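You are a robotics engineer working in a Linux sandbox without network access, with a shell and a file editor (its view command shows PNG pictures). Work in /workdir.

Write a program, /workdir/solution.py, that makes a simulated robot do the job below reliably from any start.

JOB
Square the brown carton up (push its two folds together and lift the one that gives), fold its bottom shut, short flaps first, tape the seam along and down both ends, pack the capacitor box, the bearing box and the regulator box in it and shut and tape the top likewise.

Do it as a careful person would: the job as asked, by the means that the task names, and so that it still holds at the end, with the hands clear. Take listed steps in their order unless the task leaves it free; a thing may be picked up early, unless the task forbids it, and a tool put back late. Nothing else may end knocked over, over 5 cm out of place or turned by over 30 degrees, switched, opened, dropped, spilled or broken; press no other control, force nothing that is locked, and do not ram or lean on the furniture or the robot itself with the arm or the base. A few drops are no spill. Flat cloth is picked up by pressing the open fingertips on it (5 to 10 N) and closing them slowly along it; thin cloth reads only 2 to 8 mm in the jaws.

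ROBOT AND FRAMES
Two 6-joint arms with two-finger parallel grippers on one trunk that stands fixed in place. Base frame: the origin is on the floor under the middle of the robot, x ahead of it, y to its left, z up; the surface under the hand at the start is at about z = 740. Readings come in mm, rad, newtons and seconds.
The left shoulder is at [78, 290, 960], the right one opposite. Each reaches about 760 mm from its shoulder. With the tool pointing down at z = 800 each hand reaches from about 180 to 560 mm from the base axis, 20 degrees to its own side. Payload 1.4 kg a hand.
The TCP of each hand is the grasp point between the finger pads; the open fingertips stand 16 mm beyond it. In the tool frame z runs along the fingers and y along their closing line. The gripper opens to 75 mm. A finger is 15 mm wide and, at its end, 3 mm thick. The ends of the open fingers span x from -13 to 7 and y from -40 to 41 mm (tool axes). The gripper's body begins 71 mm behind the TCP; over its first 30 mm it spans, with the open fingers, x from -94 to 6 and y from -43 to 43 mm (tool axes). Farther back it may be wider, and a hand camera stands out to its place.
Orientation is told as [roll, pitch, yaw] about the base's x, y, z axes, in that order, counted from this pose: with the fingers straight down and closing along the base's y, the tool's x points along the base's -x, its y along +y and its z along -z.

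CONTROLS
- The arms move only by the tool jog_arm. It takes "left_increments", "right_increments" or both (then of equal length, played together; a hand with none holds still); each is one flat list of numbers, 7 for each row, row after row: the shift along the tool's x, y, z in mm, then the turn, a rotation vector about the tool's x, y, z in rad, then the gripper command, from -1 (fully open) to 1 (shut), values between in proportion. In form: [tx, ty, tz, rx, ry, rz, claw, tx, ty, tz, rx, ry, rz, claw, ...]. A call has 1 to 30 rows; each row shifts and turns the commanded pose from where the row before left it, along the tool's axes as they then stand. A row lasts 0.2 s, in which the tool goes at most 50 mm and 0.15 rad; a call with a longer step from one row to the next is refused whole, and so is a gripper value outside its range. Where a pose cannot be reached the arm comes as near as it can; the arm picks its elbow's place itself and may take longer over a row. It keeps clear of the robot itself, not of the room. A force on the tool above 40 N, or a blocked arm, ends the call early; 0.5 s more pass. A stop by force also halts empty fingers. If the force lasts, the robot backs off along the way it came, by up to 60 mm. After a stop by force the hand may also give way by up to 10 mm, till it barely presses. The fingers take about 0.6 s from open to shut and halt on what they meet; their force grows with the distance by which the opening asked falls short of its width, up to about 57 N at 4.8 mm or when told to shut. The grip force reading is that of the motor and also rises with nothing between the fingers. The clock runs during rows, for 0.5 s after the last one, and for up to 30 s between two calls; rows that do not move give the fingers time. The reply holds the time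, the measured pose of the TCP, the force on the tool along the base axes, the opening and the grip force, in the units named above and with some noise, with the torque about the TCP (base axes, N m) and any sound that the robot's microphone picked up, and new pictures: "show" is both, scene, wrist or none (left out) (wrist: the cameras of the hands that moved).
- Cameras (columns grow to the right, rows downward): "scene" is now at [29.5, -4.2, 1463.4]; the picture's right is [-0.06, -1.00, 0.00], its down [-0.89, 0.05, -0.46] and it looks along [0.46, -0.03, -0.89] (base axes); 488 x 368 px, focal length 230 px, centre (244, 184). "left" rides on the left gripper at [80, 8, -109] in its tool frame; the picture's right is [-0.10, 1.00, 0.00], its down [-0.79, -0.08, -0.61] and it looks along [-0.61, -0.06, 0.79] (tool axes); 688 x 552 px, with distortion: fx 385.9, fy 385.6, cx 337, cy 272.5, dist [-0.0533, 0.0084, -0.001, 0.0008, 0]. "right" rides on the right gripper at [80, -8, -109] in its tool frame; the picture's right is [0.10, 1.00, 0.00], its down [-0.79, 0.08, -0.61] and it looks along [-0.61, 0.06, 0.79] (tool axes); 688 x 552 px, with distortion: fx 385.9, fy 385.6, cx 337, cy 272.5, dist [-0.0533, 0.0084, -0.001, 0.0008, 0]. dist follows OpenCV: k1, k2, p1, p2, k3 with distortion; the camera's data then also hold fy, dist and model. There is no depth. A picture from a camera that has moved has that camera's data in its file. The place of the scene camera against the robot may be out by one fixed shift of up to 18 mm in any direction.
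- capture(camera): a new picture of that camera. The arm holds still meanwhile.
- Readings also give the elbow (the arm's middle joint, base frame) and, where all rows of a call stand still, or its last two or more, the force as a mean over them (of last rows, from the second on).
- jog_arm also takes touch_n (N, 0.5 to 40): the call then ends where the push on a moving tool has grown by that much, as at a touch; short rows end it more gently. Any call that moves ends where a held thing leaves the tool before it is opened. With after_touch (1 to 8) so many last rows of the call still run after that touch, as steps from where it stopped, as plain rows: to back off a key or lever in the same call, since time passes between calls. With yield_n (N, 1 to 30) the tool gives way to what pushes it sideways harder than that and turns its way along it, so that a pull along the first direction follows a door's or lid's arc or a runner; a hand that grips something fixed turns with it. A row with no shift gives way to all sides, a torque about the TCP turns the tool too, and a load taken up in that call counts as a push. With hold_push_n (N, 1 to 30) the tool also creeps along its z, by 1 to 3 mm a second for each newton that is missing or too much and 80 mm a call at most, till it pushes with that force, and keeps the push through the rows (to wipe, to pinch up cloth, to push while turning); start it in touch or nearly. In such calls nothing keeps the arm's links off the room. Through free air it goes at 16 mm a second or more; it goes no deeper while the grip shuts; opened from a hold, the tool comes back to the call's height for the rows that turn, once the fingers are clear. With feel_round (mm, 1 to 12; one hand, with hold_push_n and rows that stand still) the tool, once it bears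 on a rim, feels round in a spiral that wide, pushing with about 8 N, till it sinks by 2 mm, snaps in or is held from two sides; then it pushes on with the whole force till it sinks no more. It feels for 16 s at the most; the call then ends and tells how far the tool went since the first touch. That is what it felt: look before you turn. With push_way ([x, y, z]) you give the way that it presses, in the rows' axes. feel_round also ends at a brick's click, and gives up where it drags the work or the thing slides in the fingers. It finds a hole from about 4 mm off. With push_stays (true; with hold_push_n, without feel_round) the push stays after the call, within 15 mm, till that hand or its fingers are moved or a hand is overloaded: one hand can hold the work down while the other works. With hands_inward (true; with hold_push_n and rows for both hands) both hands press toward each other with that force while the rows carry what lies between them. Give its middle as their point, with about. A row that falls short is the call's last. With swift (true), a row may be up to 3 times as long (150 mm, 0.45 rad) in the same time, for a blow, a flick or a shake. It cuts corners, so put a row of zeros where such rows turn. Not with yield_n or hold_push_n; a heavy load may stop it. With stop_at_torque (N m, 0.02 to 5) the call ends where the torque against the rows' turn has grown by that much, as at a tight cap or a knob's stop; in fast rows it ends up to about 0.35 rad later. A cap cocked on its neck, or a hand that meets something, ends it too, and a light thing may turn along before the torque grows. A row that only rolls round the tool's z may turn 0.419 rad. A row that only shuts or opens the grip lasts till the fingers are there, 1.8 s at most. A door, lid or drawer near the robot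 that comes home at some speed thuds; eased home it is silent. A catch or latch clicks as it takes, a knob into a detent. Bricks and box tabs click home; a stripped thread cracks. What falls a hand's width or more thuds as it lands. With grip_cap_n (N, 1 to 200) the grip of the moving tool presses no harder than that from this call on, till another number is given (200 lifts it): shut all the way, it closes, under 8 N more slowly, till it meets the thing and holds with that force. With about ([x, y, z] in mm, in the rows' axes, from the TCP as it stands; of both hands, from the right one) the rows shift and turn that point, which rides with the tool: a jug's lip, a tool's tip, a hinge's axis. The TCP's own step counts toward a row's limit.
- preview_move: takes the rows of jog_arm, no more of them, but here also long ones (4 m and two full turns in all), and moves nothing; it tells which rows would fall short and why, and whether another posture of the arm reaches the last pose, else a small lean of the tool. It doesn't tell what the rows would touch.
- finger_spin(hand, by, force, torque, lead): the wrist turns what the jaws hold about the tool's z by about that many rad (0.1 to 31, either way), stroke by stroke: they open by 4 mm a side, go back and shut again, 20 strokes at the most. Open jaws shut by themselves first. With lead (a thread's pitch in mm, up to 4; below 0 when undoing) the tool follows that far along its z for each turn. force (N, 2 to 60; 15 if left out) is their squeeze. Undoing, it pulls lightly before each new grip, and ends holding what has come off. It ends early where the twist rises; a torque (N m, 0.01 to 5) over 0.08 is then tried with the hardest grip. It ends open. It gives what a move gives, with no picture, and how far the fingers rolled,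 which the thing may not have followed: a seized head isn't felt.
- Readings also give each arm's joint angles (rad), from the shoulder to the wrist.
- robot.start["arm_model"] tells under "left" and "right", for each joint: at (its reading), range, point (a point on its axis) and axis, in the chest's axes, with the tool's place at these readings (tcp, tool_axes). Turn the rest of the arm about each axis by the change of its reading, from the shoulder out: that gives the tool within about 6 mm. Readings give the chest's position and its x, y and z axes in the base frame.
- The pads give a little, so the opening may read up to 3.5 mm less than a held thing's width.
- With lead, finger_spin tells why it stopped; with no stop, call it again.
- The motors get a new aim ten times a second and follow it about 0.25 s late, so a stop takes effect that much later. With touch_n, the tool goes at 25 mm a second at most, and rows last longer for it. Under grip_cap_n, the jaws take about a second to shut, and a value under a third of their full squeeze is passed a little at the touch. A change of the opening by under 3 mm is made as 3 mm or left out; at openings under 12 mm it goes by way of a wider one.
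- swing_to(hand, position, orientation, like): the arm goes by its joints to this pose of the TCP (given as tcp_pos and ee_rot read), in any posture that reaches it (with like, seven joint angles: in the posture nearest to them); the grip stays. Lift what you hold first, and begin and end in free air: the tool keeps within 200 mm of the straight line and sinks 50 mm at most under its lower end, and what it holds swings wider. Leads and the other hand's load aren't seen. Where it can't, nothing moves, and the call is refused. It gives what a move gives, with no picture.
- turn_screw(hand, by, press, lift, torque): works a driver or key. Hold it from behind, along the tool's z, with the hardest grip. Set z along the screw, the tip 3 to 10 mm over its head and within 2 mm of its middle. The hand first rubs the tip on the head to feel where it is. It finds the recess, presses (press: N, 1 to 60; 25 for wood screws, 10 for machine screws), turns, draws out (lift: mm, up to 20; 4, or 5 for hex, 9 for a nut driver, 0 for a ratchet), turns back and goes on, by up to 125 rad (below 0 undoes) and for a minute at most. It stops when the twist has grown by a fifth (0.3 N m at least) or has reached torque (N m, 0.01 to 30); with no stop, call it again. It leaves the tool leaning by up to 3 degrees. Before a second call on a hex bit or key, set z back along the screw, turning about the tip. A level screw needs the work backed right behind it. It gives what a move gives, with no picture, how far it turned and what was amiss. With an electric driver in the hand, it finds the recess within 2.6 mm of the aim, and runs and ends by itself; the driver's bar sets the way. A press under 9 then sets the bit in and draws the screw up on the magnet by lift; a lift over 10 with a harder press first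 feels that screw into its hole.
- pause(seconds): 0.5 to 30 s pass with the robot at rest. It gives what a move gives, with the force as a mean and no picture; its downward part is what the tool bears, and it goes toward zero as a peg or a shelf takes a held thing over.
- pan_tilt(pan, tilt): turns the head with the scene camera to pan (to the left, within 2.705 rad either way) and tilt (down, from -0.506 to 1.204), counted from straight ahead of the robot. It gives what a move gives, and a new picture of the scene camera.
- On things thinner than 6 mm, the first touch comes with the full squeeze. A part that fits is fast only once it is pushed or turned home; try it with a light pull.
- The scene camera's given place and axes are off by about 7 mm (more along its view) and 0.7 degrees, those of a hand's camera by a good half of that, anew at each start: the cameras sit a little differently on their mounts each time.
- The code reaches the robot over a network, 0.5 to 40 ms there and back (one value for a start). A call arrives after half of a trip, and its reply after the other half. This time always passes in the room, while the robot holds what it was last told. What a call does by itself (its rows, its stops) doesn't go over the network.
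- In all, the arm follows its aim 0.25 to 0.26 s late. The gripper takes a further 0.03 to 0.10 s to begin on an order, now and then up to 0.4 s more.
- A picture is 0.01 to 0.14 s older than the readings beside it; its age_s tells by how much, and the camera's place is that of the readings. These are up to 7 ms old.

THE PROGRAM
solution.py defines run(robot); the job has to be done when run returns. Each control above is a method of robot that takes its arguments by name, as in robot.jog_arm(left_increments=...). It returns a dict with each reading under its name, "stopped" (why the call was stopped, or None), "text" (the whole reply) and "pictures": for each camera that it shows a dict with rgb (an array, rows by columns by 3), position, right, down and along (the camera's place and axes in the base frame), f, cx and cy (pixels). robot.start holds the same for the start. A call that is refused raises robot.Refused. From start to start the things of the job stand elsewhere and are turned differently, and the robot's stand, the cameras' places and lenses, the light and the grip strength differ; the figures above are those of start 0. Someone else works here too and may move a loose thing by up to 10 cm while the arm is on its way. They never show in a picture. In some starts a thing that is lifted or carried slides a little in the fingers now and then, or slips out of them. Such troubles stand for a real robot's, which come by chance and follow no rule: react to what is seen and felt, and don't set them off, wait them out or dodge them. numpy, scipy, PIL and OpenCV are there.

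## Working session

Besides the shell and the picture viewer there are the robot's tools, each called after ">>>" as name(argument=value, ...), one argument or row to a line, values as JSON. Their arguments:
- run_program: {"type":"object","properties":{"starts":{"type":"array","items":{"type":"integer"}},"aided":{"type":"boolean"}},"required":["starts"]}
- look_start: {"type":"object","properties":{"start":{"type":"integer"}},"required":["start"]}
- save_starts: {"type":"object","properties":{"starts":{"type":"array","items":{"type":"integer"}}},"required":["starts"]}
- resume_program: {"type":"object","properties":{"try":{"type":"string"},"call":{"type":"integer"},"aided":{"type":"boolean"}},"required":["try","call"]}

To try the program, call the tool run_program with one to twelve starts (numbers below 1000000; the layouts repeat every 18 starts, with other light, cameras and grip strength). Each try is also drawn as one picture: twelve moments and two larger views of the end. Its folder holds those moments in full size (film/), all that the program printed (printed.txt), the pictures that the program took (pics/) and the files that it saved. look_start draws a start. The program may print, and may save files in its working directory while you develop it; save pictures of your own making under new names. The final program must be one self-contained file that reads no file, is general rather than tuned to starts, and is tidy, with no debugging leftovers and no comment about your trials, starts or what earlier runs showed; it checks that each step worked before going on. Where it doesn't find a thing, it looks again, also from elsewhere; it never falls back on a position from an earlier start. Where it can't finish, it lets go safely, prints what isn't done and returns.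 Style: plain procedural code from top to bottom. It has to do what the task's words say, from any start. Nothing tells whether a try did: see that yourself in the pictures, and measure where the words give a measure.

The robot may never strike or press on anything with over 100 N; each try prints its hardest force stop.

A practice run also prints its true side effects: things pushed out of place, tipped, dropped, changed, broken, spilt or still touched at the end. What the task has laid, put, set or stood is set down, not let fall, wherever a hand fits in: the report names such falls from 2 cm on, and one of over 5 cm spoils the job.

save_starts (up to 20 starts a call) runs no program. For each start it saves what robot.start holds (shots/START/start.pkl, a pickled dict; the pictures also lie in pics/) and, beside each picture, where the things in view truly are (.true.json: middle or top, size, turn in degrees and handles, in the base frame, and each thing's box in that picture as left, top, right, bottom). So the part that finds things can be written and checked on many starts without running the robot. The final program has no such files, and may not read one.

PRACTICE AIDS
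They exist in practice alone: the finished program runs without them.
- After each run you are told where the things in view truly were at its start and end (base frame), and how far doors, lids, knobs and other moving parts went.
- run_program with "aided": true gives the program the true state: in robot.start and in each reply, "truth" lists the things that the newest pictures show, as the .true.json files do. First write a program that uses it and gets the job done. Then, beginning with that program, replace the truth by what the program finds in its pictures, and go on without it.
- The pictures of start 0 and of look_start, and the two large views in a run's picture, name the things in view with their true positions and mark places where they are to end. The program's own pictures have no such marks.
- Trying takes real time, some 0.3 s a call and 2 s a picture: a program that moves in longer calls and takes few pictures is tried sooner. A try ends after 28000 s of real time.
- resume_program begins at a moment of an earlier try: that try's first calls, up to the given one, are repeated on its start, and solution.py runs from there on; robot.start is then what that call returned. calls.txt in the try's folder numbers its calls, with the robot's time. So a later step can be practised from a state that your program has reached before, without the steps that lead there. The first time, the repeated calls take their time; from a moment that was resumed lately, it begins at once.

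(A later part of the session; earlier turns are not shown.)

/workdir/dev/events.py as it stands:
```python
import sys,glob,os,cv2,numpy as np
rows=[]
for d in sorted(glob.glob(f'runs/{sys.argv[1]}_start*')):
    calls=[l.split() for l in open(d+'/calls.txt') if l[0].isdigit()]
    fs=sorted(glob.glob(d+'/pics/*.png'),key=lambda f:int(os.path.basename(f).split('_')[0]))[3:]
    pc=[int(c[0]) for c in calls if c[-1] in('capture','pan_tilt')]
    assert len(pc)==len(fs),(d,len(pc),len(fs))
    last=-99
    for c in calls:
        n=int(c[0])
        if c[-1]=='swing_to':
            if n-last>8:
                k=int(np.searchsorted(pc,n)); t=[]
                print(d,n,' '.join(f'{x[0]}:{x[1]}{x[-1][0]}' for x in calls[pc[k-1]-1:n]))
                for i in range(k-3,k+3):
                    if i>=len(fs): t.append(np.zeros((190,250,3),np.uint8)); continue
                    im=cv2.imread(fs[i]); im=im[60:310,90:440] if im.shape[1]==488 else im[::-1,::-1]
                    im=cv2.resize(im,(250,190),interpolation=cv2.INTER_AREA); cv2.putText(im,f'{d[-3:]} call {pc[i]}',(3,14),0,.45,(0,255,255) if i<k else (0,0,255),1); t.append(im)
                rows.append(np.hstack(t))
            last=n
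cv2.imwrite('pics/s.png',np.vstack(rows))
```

View /workdir/pics/v185.png

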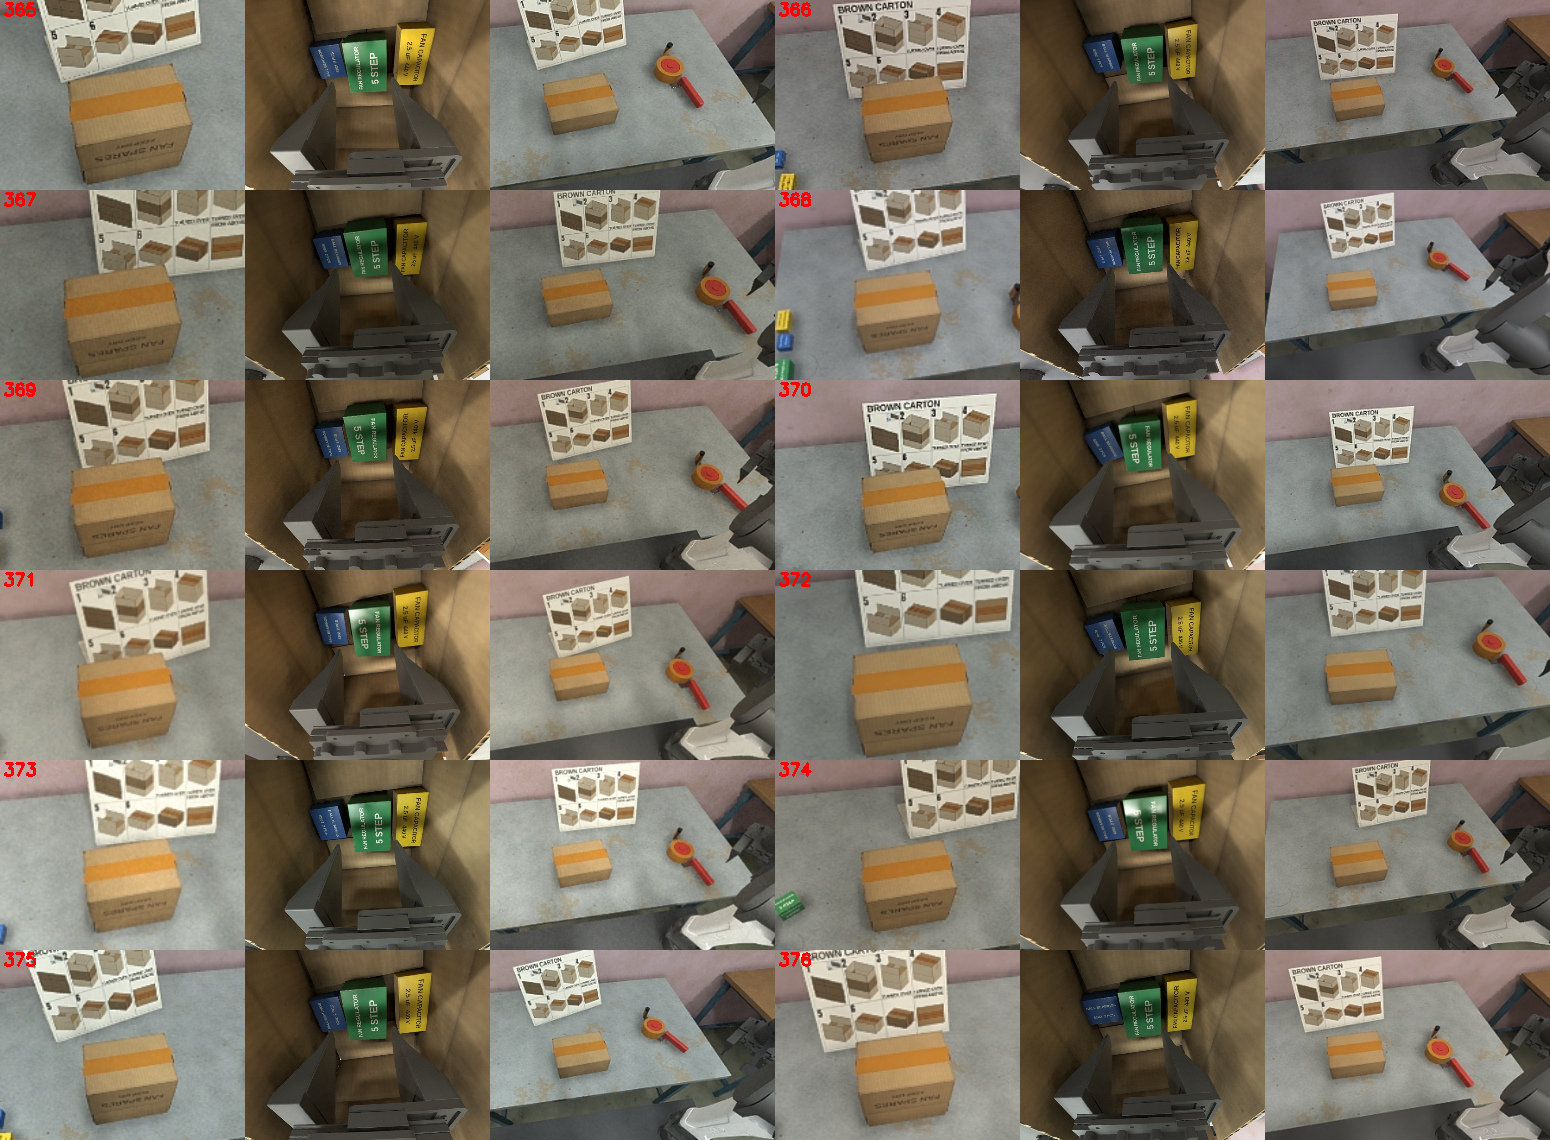

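View /workdir/pics/t185.png

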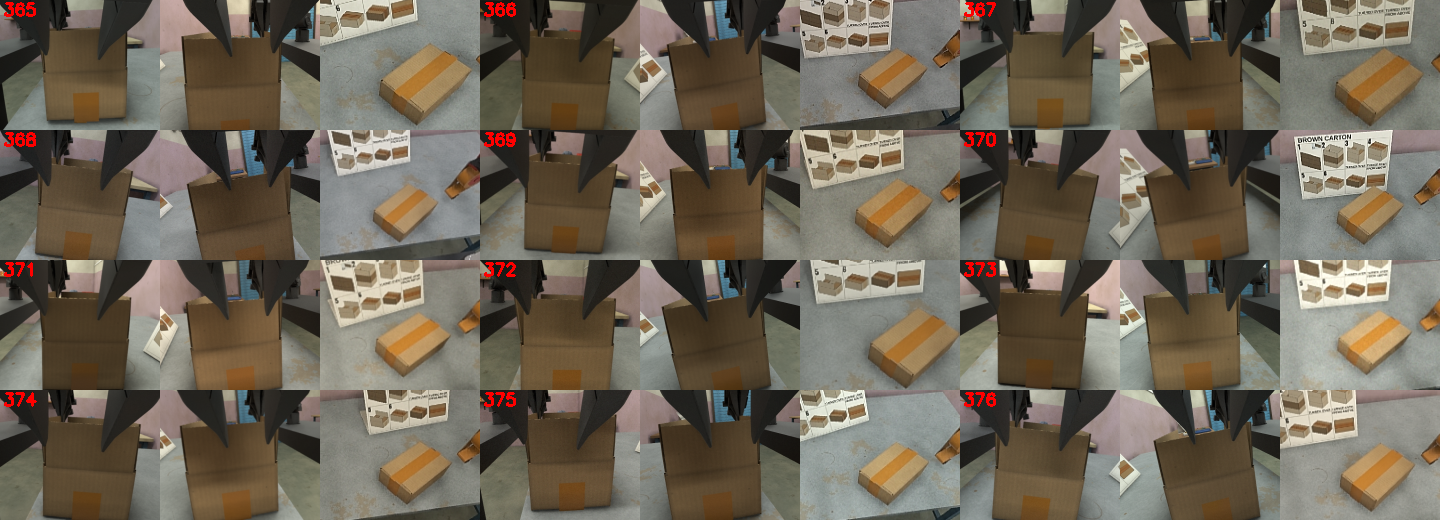

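View /workdir/pics/e185.png

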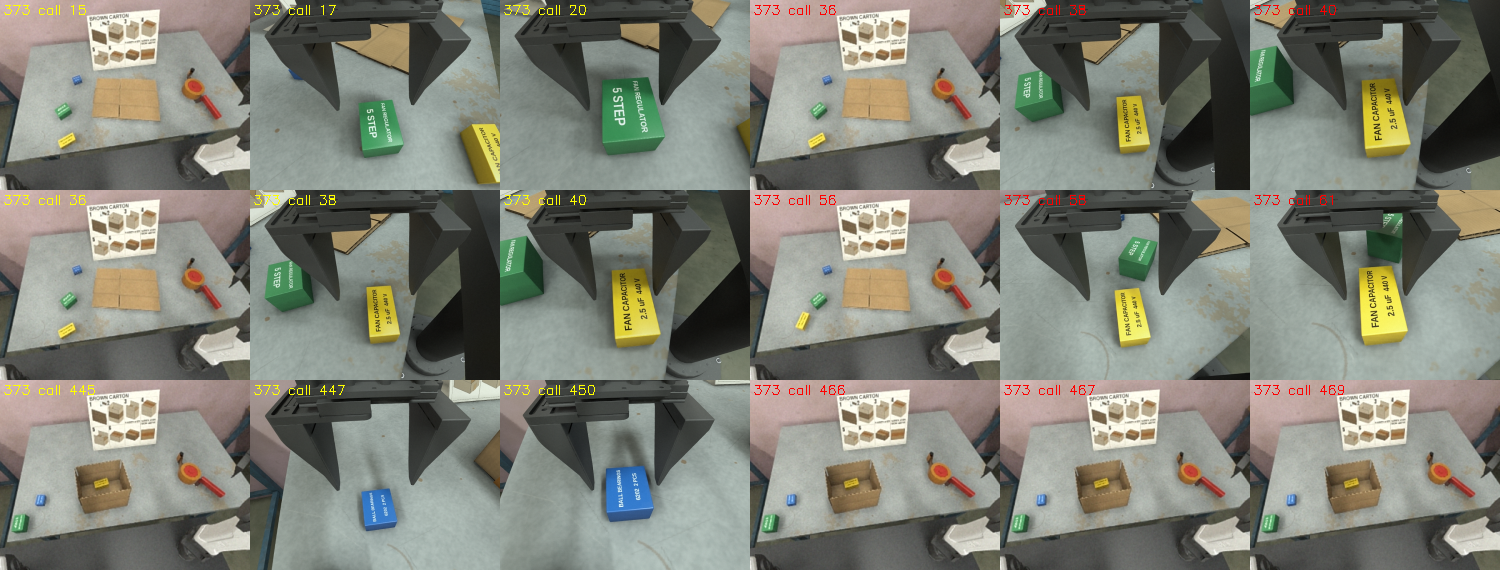

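```bash
cd /workdir && python3 dev/events.py 183 && cp pics/s.png pics/e183.png; echo; python3 dev/events.py 181 && cp pics/s.png pics/e181.png; echo; sed -n 20,32p runs/185_start373/calls.txt; ls runs/185_start373; for d in runs/181_start* runs/183_start*; do echo $d $(cat $d/printed.txt | cut -c1-220); done; grep -n "def take_box" -A48 solution.py; cmp solution.py dev/final_181.py && echo same
```

```text
runs/183_start353 629 615:904.7c 616:906.0j 617:906.7j 618:907.5j 619:909.0j 620:909.9j 621:911.2j 622:912.1j 623:914.5j 624:915.2j 625:916.3j 626:917.4j 627:920.5j 628:921.7j 629:922.4s
runs/183_start355 216 208:309.2c 209:313.6j 210:317.5j 211:318.2j 212:319.1j 213:320.0j 214:321.6j 215:323.7j 216:324.4s
runs/183_start355 544 534:763.0c 535:764.5j 536:765.2j 537:766.1j 538:767.7j 539:768.4j 540:769.3j 541:770.3j 542:771.4j 543:774.5j 544:775.2s
runs/183_start356 372 363:558.8c 364:561.3j 365:563.6j 366:564.5j 367:565.2j 368:566.1j 369:567.1j 370:568.3j 371:569.2j 372:570.0s
runs/183_start360 217 210:307.9c 211:309.2j 212:310.5j 213:312.5j 214:313.2j 215:314.3j 216:315.6j 217:316.3s
runs/183_start361 254 247:345.9c 248:348.0j 249:349.5j 250:350.4j 251:351.3j 252:352.4j 253:355.7j 254:356.4s
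runs/183_start362 243 215:327.1c 216:328.4j 217:329.2j 218:329.9j 219:330.6j 220:332.2j 221:333.5j 222:334.4j 223:336.9j 224:338.0j 225:338.9j 226:339.6j 227:340.9j 228:341.7j 229:342.4j 230:343.3j 231:344.3j 232:345.8j 233:346.9j 234:350.4j 235:351.2j 236:353.9j 237:355.9j 238:357.0j 239:358.0j 240:358.9j 241:360.0j 242:362.9j 243:363.7s
runs/183_start362 537 527:782.0c 528:784.4j 529:785.3j 530:786.9j 531:790.7j 532:791.4j 533:792.3j 534:793.2j 535:794.5j 536:795.4j 537:796.1s
runs/183_start362 694 683:1019.4c 684:1021.2j 685:1021.9j 686:1022.6j 687:1023.8j 688:1026.1j 689:1026.8j 690:1027.7j 691:1028.6j 692:1030.0j 693:1032.9j 694:1033.6s

runs/181_start332 237 226:352.9c 227:354.4j 228:355.1j 229:355.9j 230:357.0j 231:358.5j 232:359.2j 233:360.1j 234:361.1j 235:362.2j 236:365.4j 237:366.1s
runs/181_start335 268 265:392.9c 266:394.3j 267:395.2j 268:396.0s
runs/181_start335 597 589:847.2c 590:848.5j 591:849.6j 592:851.7j 593:855.6j 594:856.8j 595:858.7j 596:859.8j 597:860.5s
runs/181_start338 184 177:252.2c 178:253.8j 179:255.0j 180:257.1j 181:258.9j 182:260.2j 183:262.9j 184:263.7s
runs/181_start338 217 215:328.7c 216:333.0j 217:333.7s
runs/181_start340 40 30:33.9c 31:36.4j 32:38.2j 33:38.9j 34:42.5j 35:43.2j 36:44.2j 37:45.1j 38:46.3j 39:47.2j 40:47.9s
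runs/181_start340 209 199:269.0c 200:270.7j 201:271.4j 202:272.6j 203:274.3j 204:275.1j 205:276.0j 206:276.9j 207:278.1j 208:281.0j 209:281.7s
runs/181_start340 505 495:712.2c 496:714.8j 497:715.8j 498:719.0j 499:721.5j 500:722.3j 501:723.3j 502:724.2j 503:725.4j 504:726.4j 505:727.1s

20 20.1 s capture
21 22.9 s jog_arm
22 24.3 s jog_arm
23 25.1 s jog_arm
24 28.2 s jog_arm
25 28.9 s jog_arm
26 29.8 s jog_arm
27 30.8 s jog_arm
28 31.9 s jog_arm
29 32.8 s jog_arm
30 33.5 s swing_to
31 34.2 s jog_arm
32 35.1 s jog_arm
calls.txt
film
film.png
pics
printed.txt
solution.py
runs/181_start329 The carton is packed, shut and taped.
runs/181_start330 The carton is packed, shut and taped.
runs/181_start331 The carton is packed, shut and taped.
runs/181_start332 The carton is packed, shut and taped.
runs/181_start333 The carton is packed, shut and taped.
runs/181_start334 The carton is packed, shut and taped.
runs/181_start335 The carton is packed, shut and taped.
runs/181_start336 The carton is packed, shut and taped.
runs/181_start337 The carton is packed, shut and taped.
runs/181_start338 The carton is packed, shut and taped.
runs/181_start339 The carton is packed, shut and taped.
runs/181_start340 The carton is packed, shut and taped.
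runs/183_start353 The carton is packed, shut and taped.
runs/183_start354 The carton is packed, shut and taped.
runs/183_start355 The carton is packed, shut and taped.
runs/183_start356 The carton is packed, shut and taped.
runs/183_start357 The carton is packed, shut and taped.
runs/183_start358 The carton is packed, shut and taped.
runs/183_start359 The carton is packed, shut and taped.
runs/183_start360 The carton is packed, shut and taped.
runs/183_start361 Stopped because the tape gun was moved. Not done: tape the bottom; lay the tape gun down after the bottom; slide the carton back after the bottom; lay the carton on its side; stand the carton upright; pack the capacitor Not everything could be put away: the tape gun is not to be seen.
runs/183_start362 The carton is packed, shut and taped.
runs/183_start363 The carton is packed, shut and taped.
runs/183_start364 The carton is packed, shut and taped.
851:def take_box(name):
852-    """Picks a box up with the left hand and notes the grasp in the box's own frame."""
853-    for _ in range(3):
854-        if not box_grasp(name):
855-            place, _, size = state["boxes"][name]
856-            draw_nearer("left", place + size * Z, -90 * unit(outward("left", place)), 3)
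857-            locate_boxes()
858-    grasp, expected = box_grasp(name), state["boxes"][name][0]
859-    require(grasp, f"the {name} cannot be reached")
860-    move({"left": route("left", clear_above("left", grasp[0], 100)) + [above("left", grasp[0], 55)]}, opening=75)
861-    seen = box_in(look("left"), name)
862-    if not seen:
863-        move({"left": [clear_above("left", shifted(grasp[0], shift * Y), 150) for shift in (0, 60)]})
864-        seen = box_in(look("left"), name)
865-    require(seen and np.linalg.norm(seen[0] - expected) < 30, f"the {name} was moved")
866-    state["boxes"][name] = seen
867-
868-    # What the camera tells holds only while the wrist stays turned as it is.
869-    pose, span = box_grasp(name, grasp[0][1]) or grasp
870-    spare = 12 if at_carton(pose[0], 90) else 25
871-    move({"left": route("left", above("left", pose, 45)) + [pose]}, step=25, opening=span + spare)
872-    settle("left", pose, 4)
873-    shift = (box_in(look("left"), name) or seen)[0] - seen[0]
874-    require(np.linalg.norm(shift) < 20 and pose_of("left")[0][2] < pose[0][2] + 9,
875-            f"the {name} is not between the fingers")
876-    state["maybe fallen"].add(name)
877-    take_hold("left", name, span, BOX_GRIP, leeway=14)
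878-    place, yaw, size = state["boxes"].pop(name)
879-    tip, R = turn(-yaw * Z) @ (pose_of("left")[0] - place), turn(-yaw * Z) @ pose[1]
880-    if R[2, 0] > np.sin(rad(45)):
881-        laying = axes(blend(-Z, X, -40), X)
882-        size, tip, R = BOXES[name], laying @ R.T @ (tip - size * Z / 2) + BOXES[name] * Z / 2, laying
883-    state["box in hand"] = name, size, tip, R
884-    move({"left": [clear_above("left", pose_of("left"), 80)]})
885-
886-
887-def release_box(spare):
888-    grip("left", min(75, gap_of("left") + spare), grip_cap_n=200)
889-    name, size, _, _ = state.pop("box in hand")
890-    if size == BOXES[name]:
891-        state["maybe fallen"].discard(name)
892-
893-
894-def stock_place():
895-    """A free place on the table to the left of the work."""
896-    def merit(place):
897-        room = min([np.linalg.norm(place - box[0]) for box in state["boxes"].values()] + [105])
898-        return room + 3 * min(inside_table(place), 45)
899-
same
```

View /workdir/runs/185_start373/film.png

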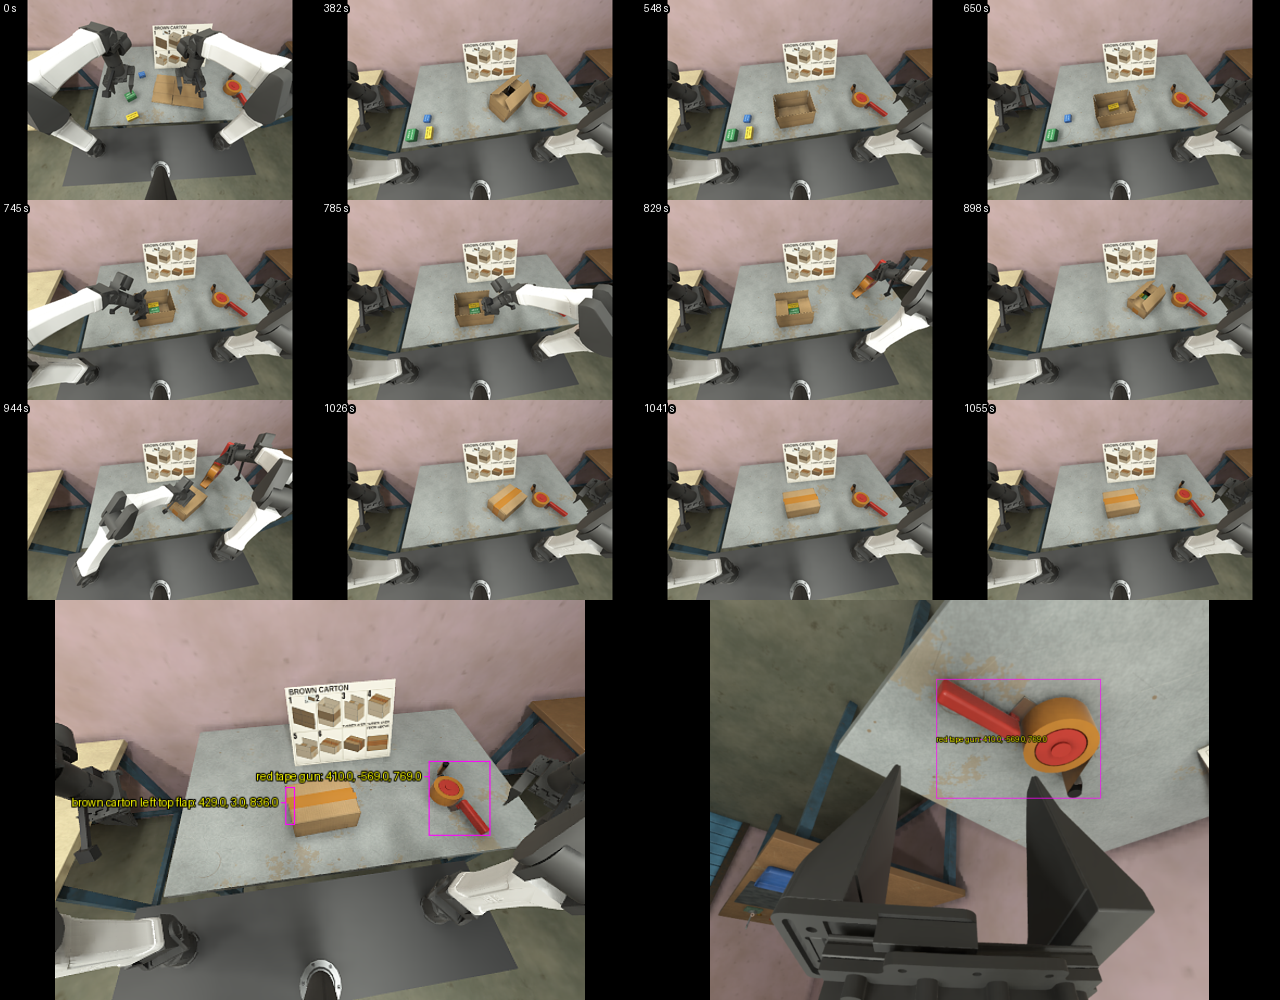

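View /workdir/pics/e183.png

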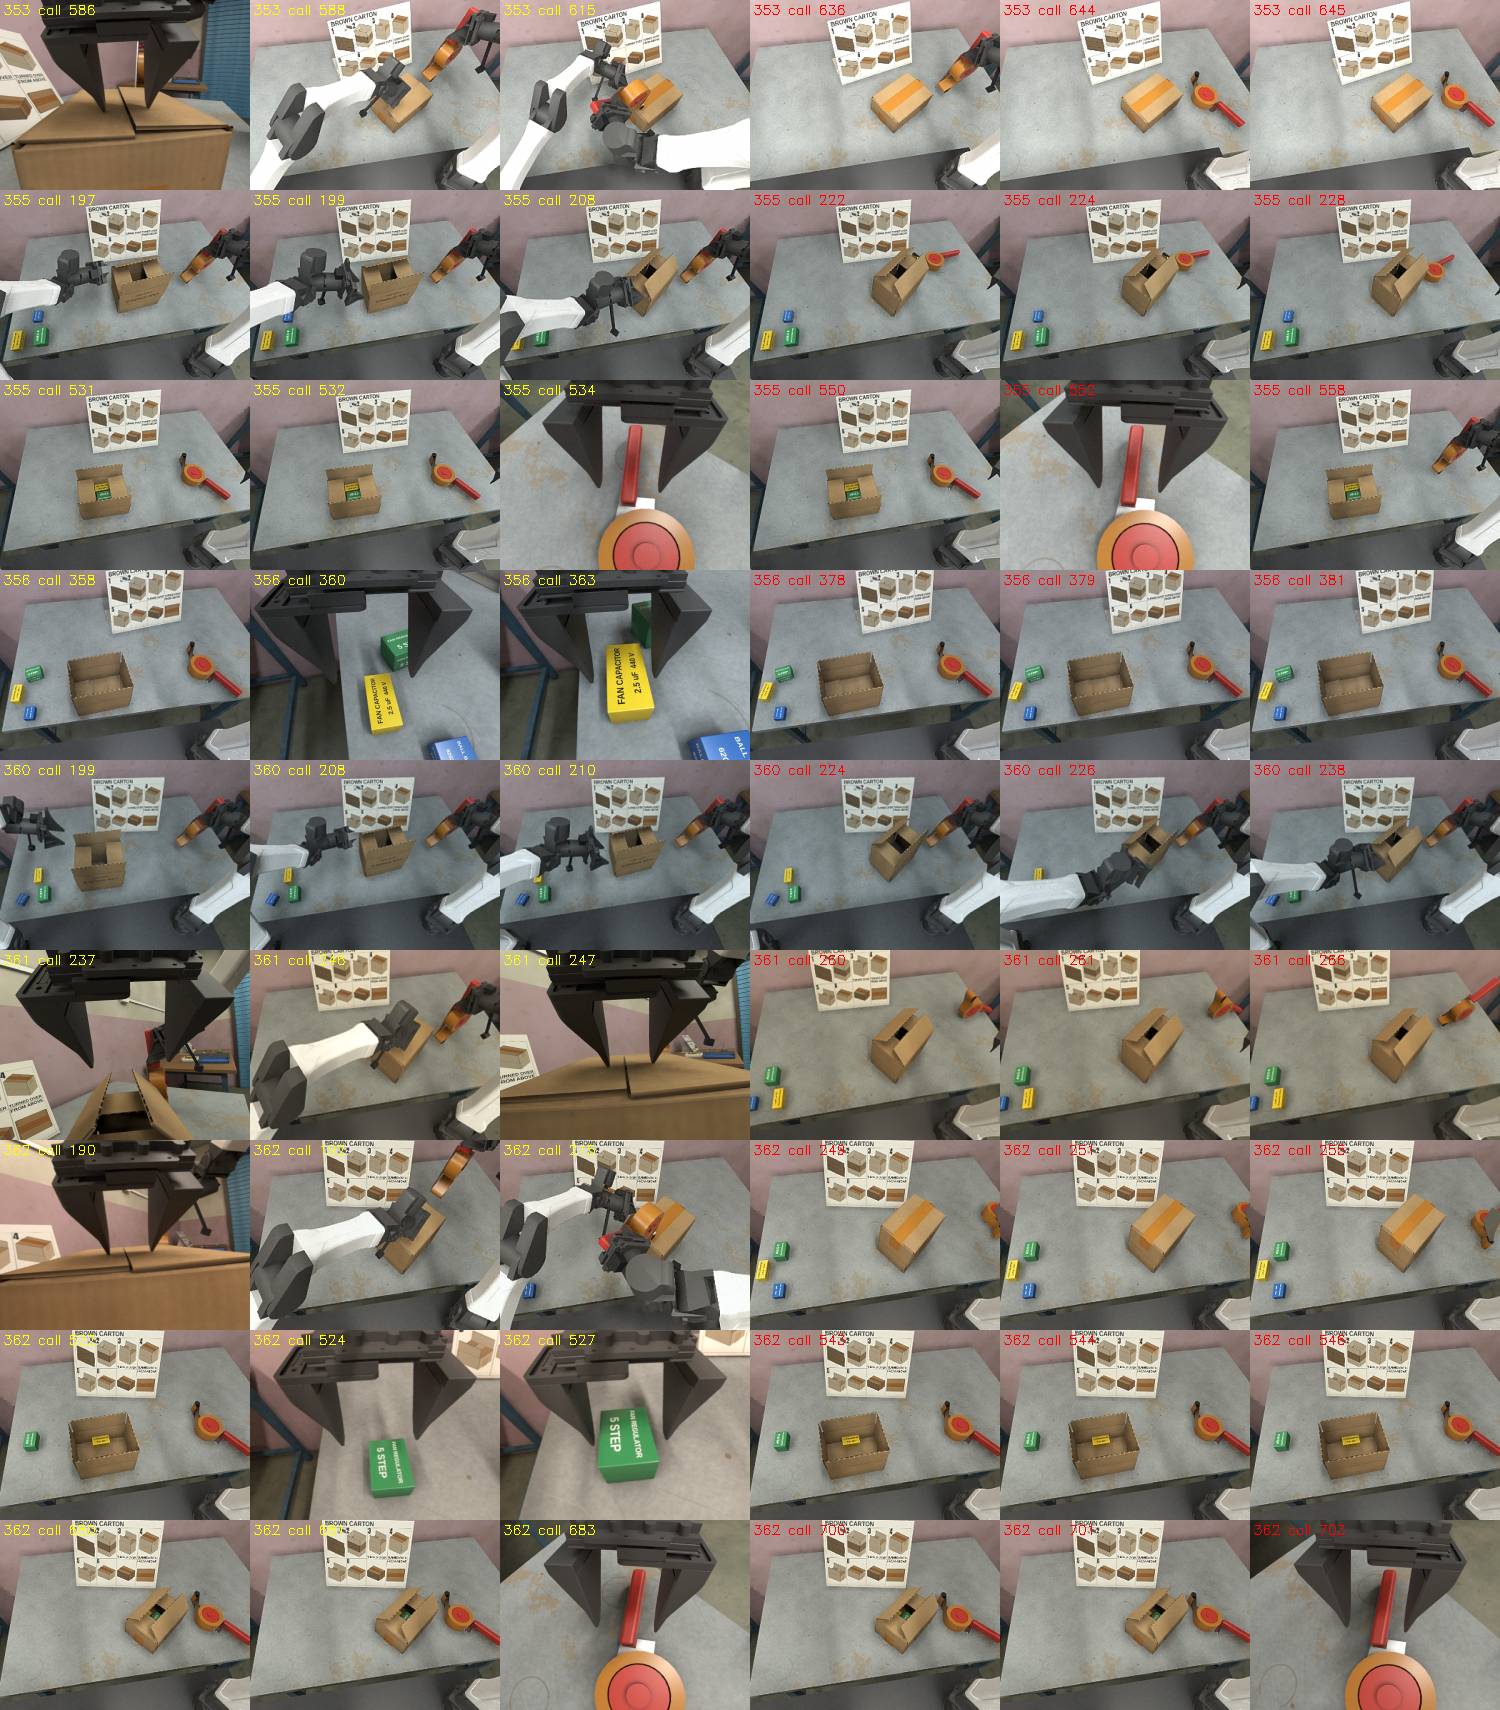

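View /workdir/pics/e181.png

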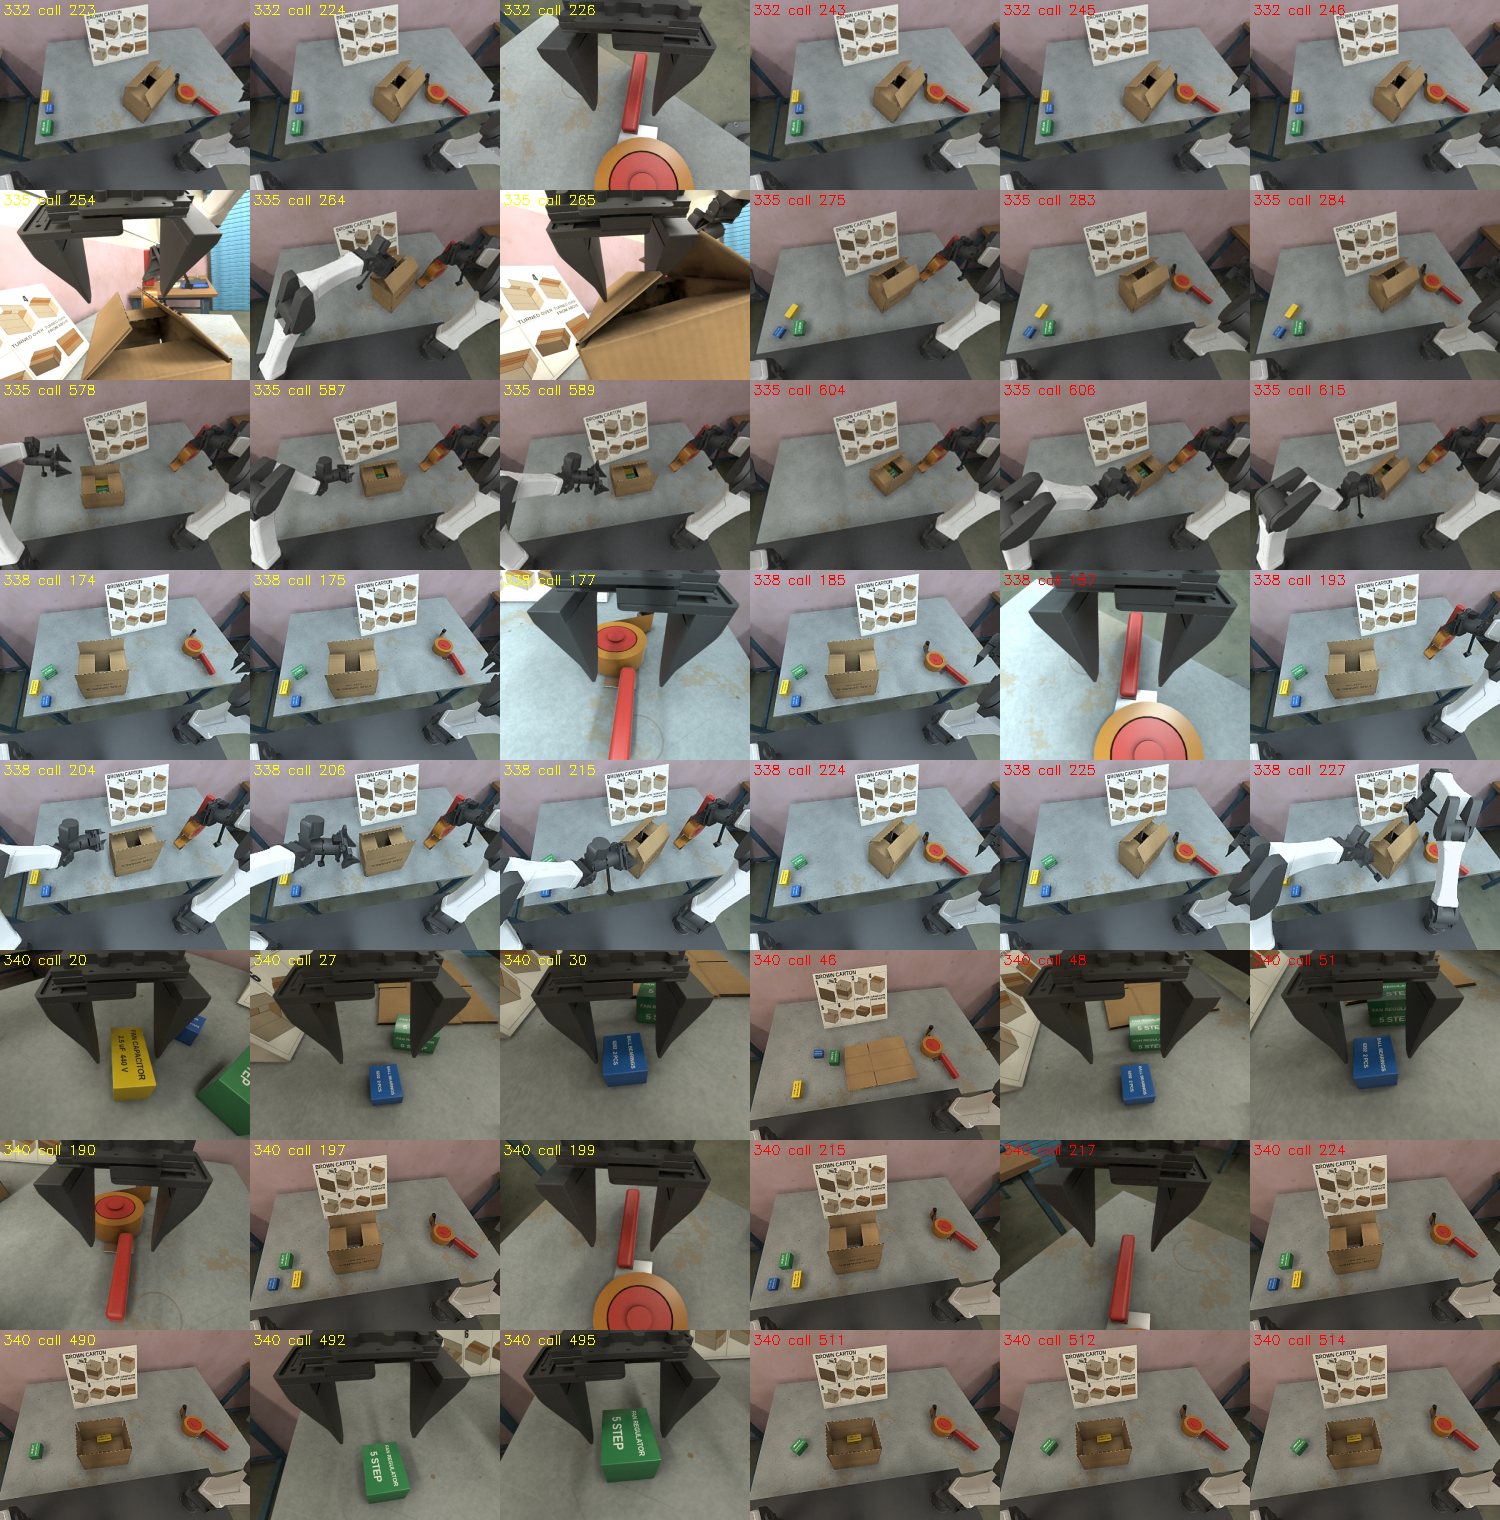

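```bash
cd /workdir && cmp solution.py runs/185_start376/solution.py && echo "solution.py is the file of the last run"; grep -n "#" solution.py | cut -c1-170; grep -n "print(" solution.py
```

```text
solution.py is the file of the last run
53:# Hue, its spread and the least saturation, with the table taken as white.
62:# ---------------------------------------------------------------- geometry
103:# ---------------------------------------------------------------- the arms
204:# ---------------------------------------------------------------- moving
334:# ---------------------------------------------------------------- pictures
415:        # What is seen nearly level may stand beyond the table, and counts less.
493:# ---------------------------------------------------------------- shapes of the things
538:# Colour, corners, and a point that ranks the part from back to front.
564:# ---------------------------------------------------------------- finding the things
785:    # A camera's first picture sets its white, so it has to show the bare table.
794:# ---------------------------------------------------------------- the small boxes
868:    # What the camera tells holds only while the wrist stays turned as it is.
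937:# ---------------------------------------------------------------- opening the carton
993:    # Leaning, with its outer fingertip on the table, the right hand has the inner one at the very crease.
1006:    # The fold is led straight toward the other one, or the fingertip would slide off the wall and between the flaps.
1099:# ---------------------------------------------------------------- flaps
1151:    # A loose carton is pushed close to the held wall, so that the flap folds before the walls skew.
1159:    # The long flap is held leaning outward, or it would bar the short one.
1188:    # A short flap that hardly moves is barred by a far flap that leans in.
1196:    # A push that ends halfway has only skewed the loose walls, and the next one keeps closer to the held wall.
1257:    # Fingers that miss the flap go deeper; those that butt on the other flap's edge take it nearer to its hinge.
1274:# ---------------------------------------------------------------- the tape gun
1439:# ---------------------------------------------------------------- taping
1507:    # The jaws close as the flaps go down, so that the fingertips need not slide on them.
1513:    # After a miss, the next try keeps more to that side.
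1575:    # The roller climbs in small steps till it slips in over the corner, and then dabs its way over the flaps' ends.
1611:    # The gun veers away from the robot at the wall. After a run that left a gap, the allowance for that is varied.
1627:    # A roller that comes in too high lodges on the wall's top edge. It then backs off and comes in lower.
1694:# ---------------------------------------------------------------- turning over and packing
1757:        # The fingers widen to one side, so they bear on the box's middle when their tips are off it.
1786:# ---------------------------------------------------------------- the job
1864:        print(f"Not everything could be put away: {trouble}.")
1873:            print(f"Stopped because {trouble}. Not done: {'; '.join(name for name, *_ in STEPS[done:])}.")
1876:    print("The carton is packed, shut and taped.")
```

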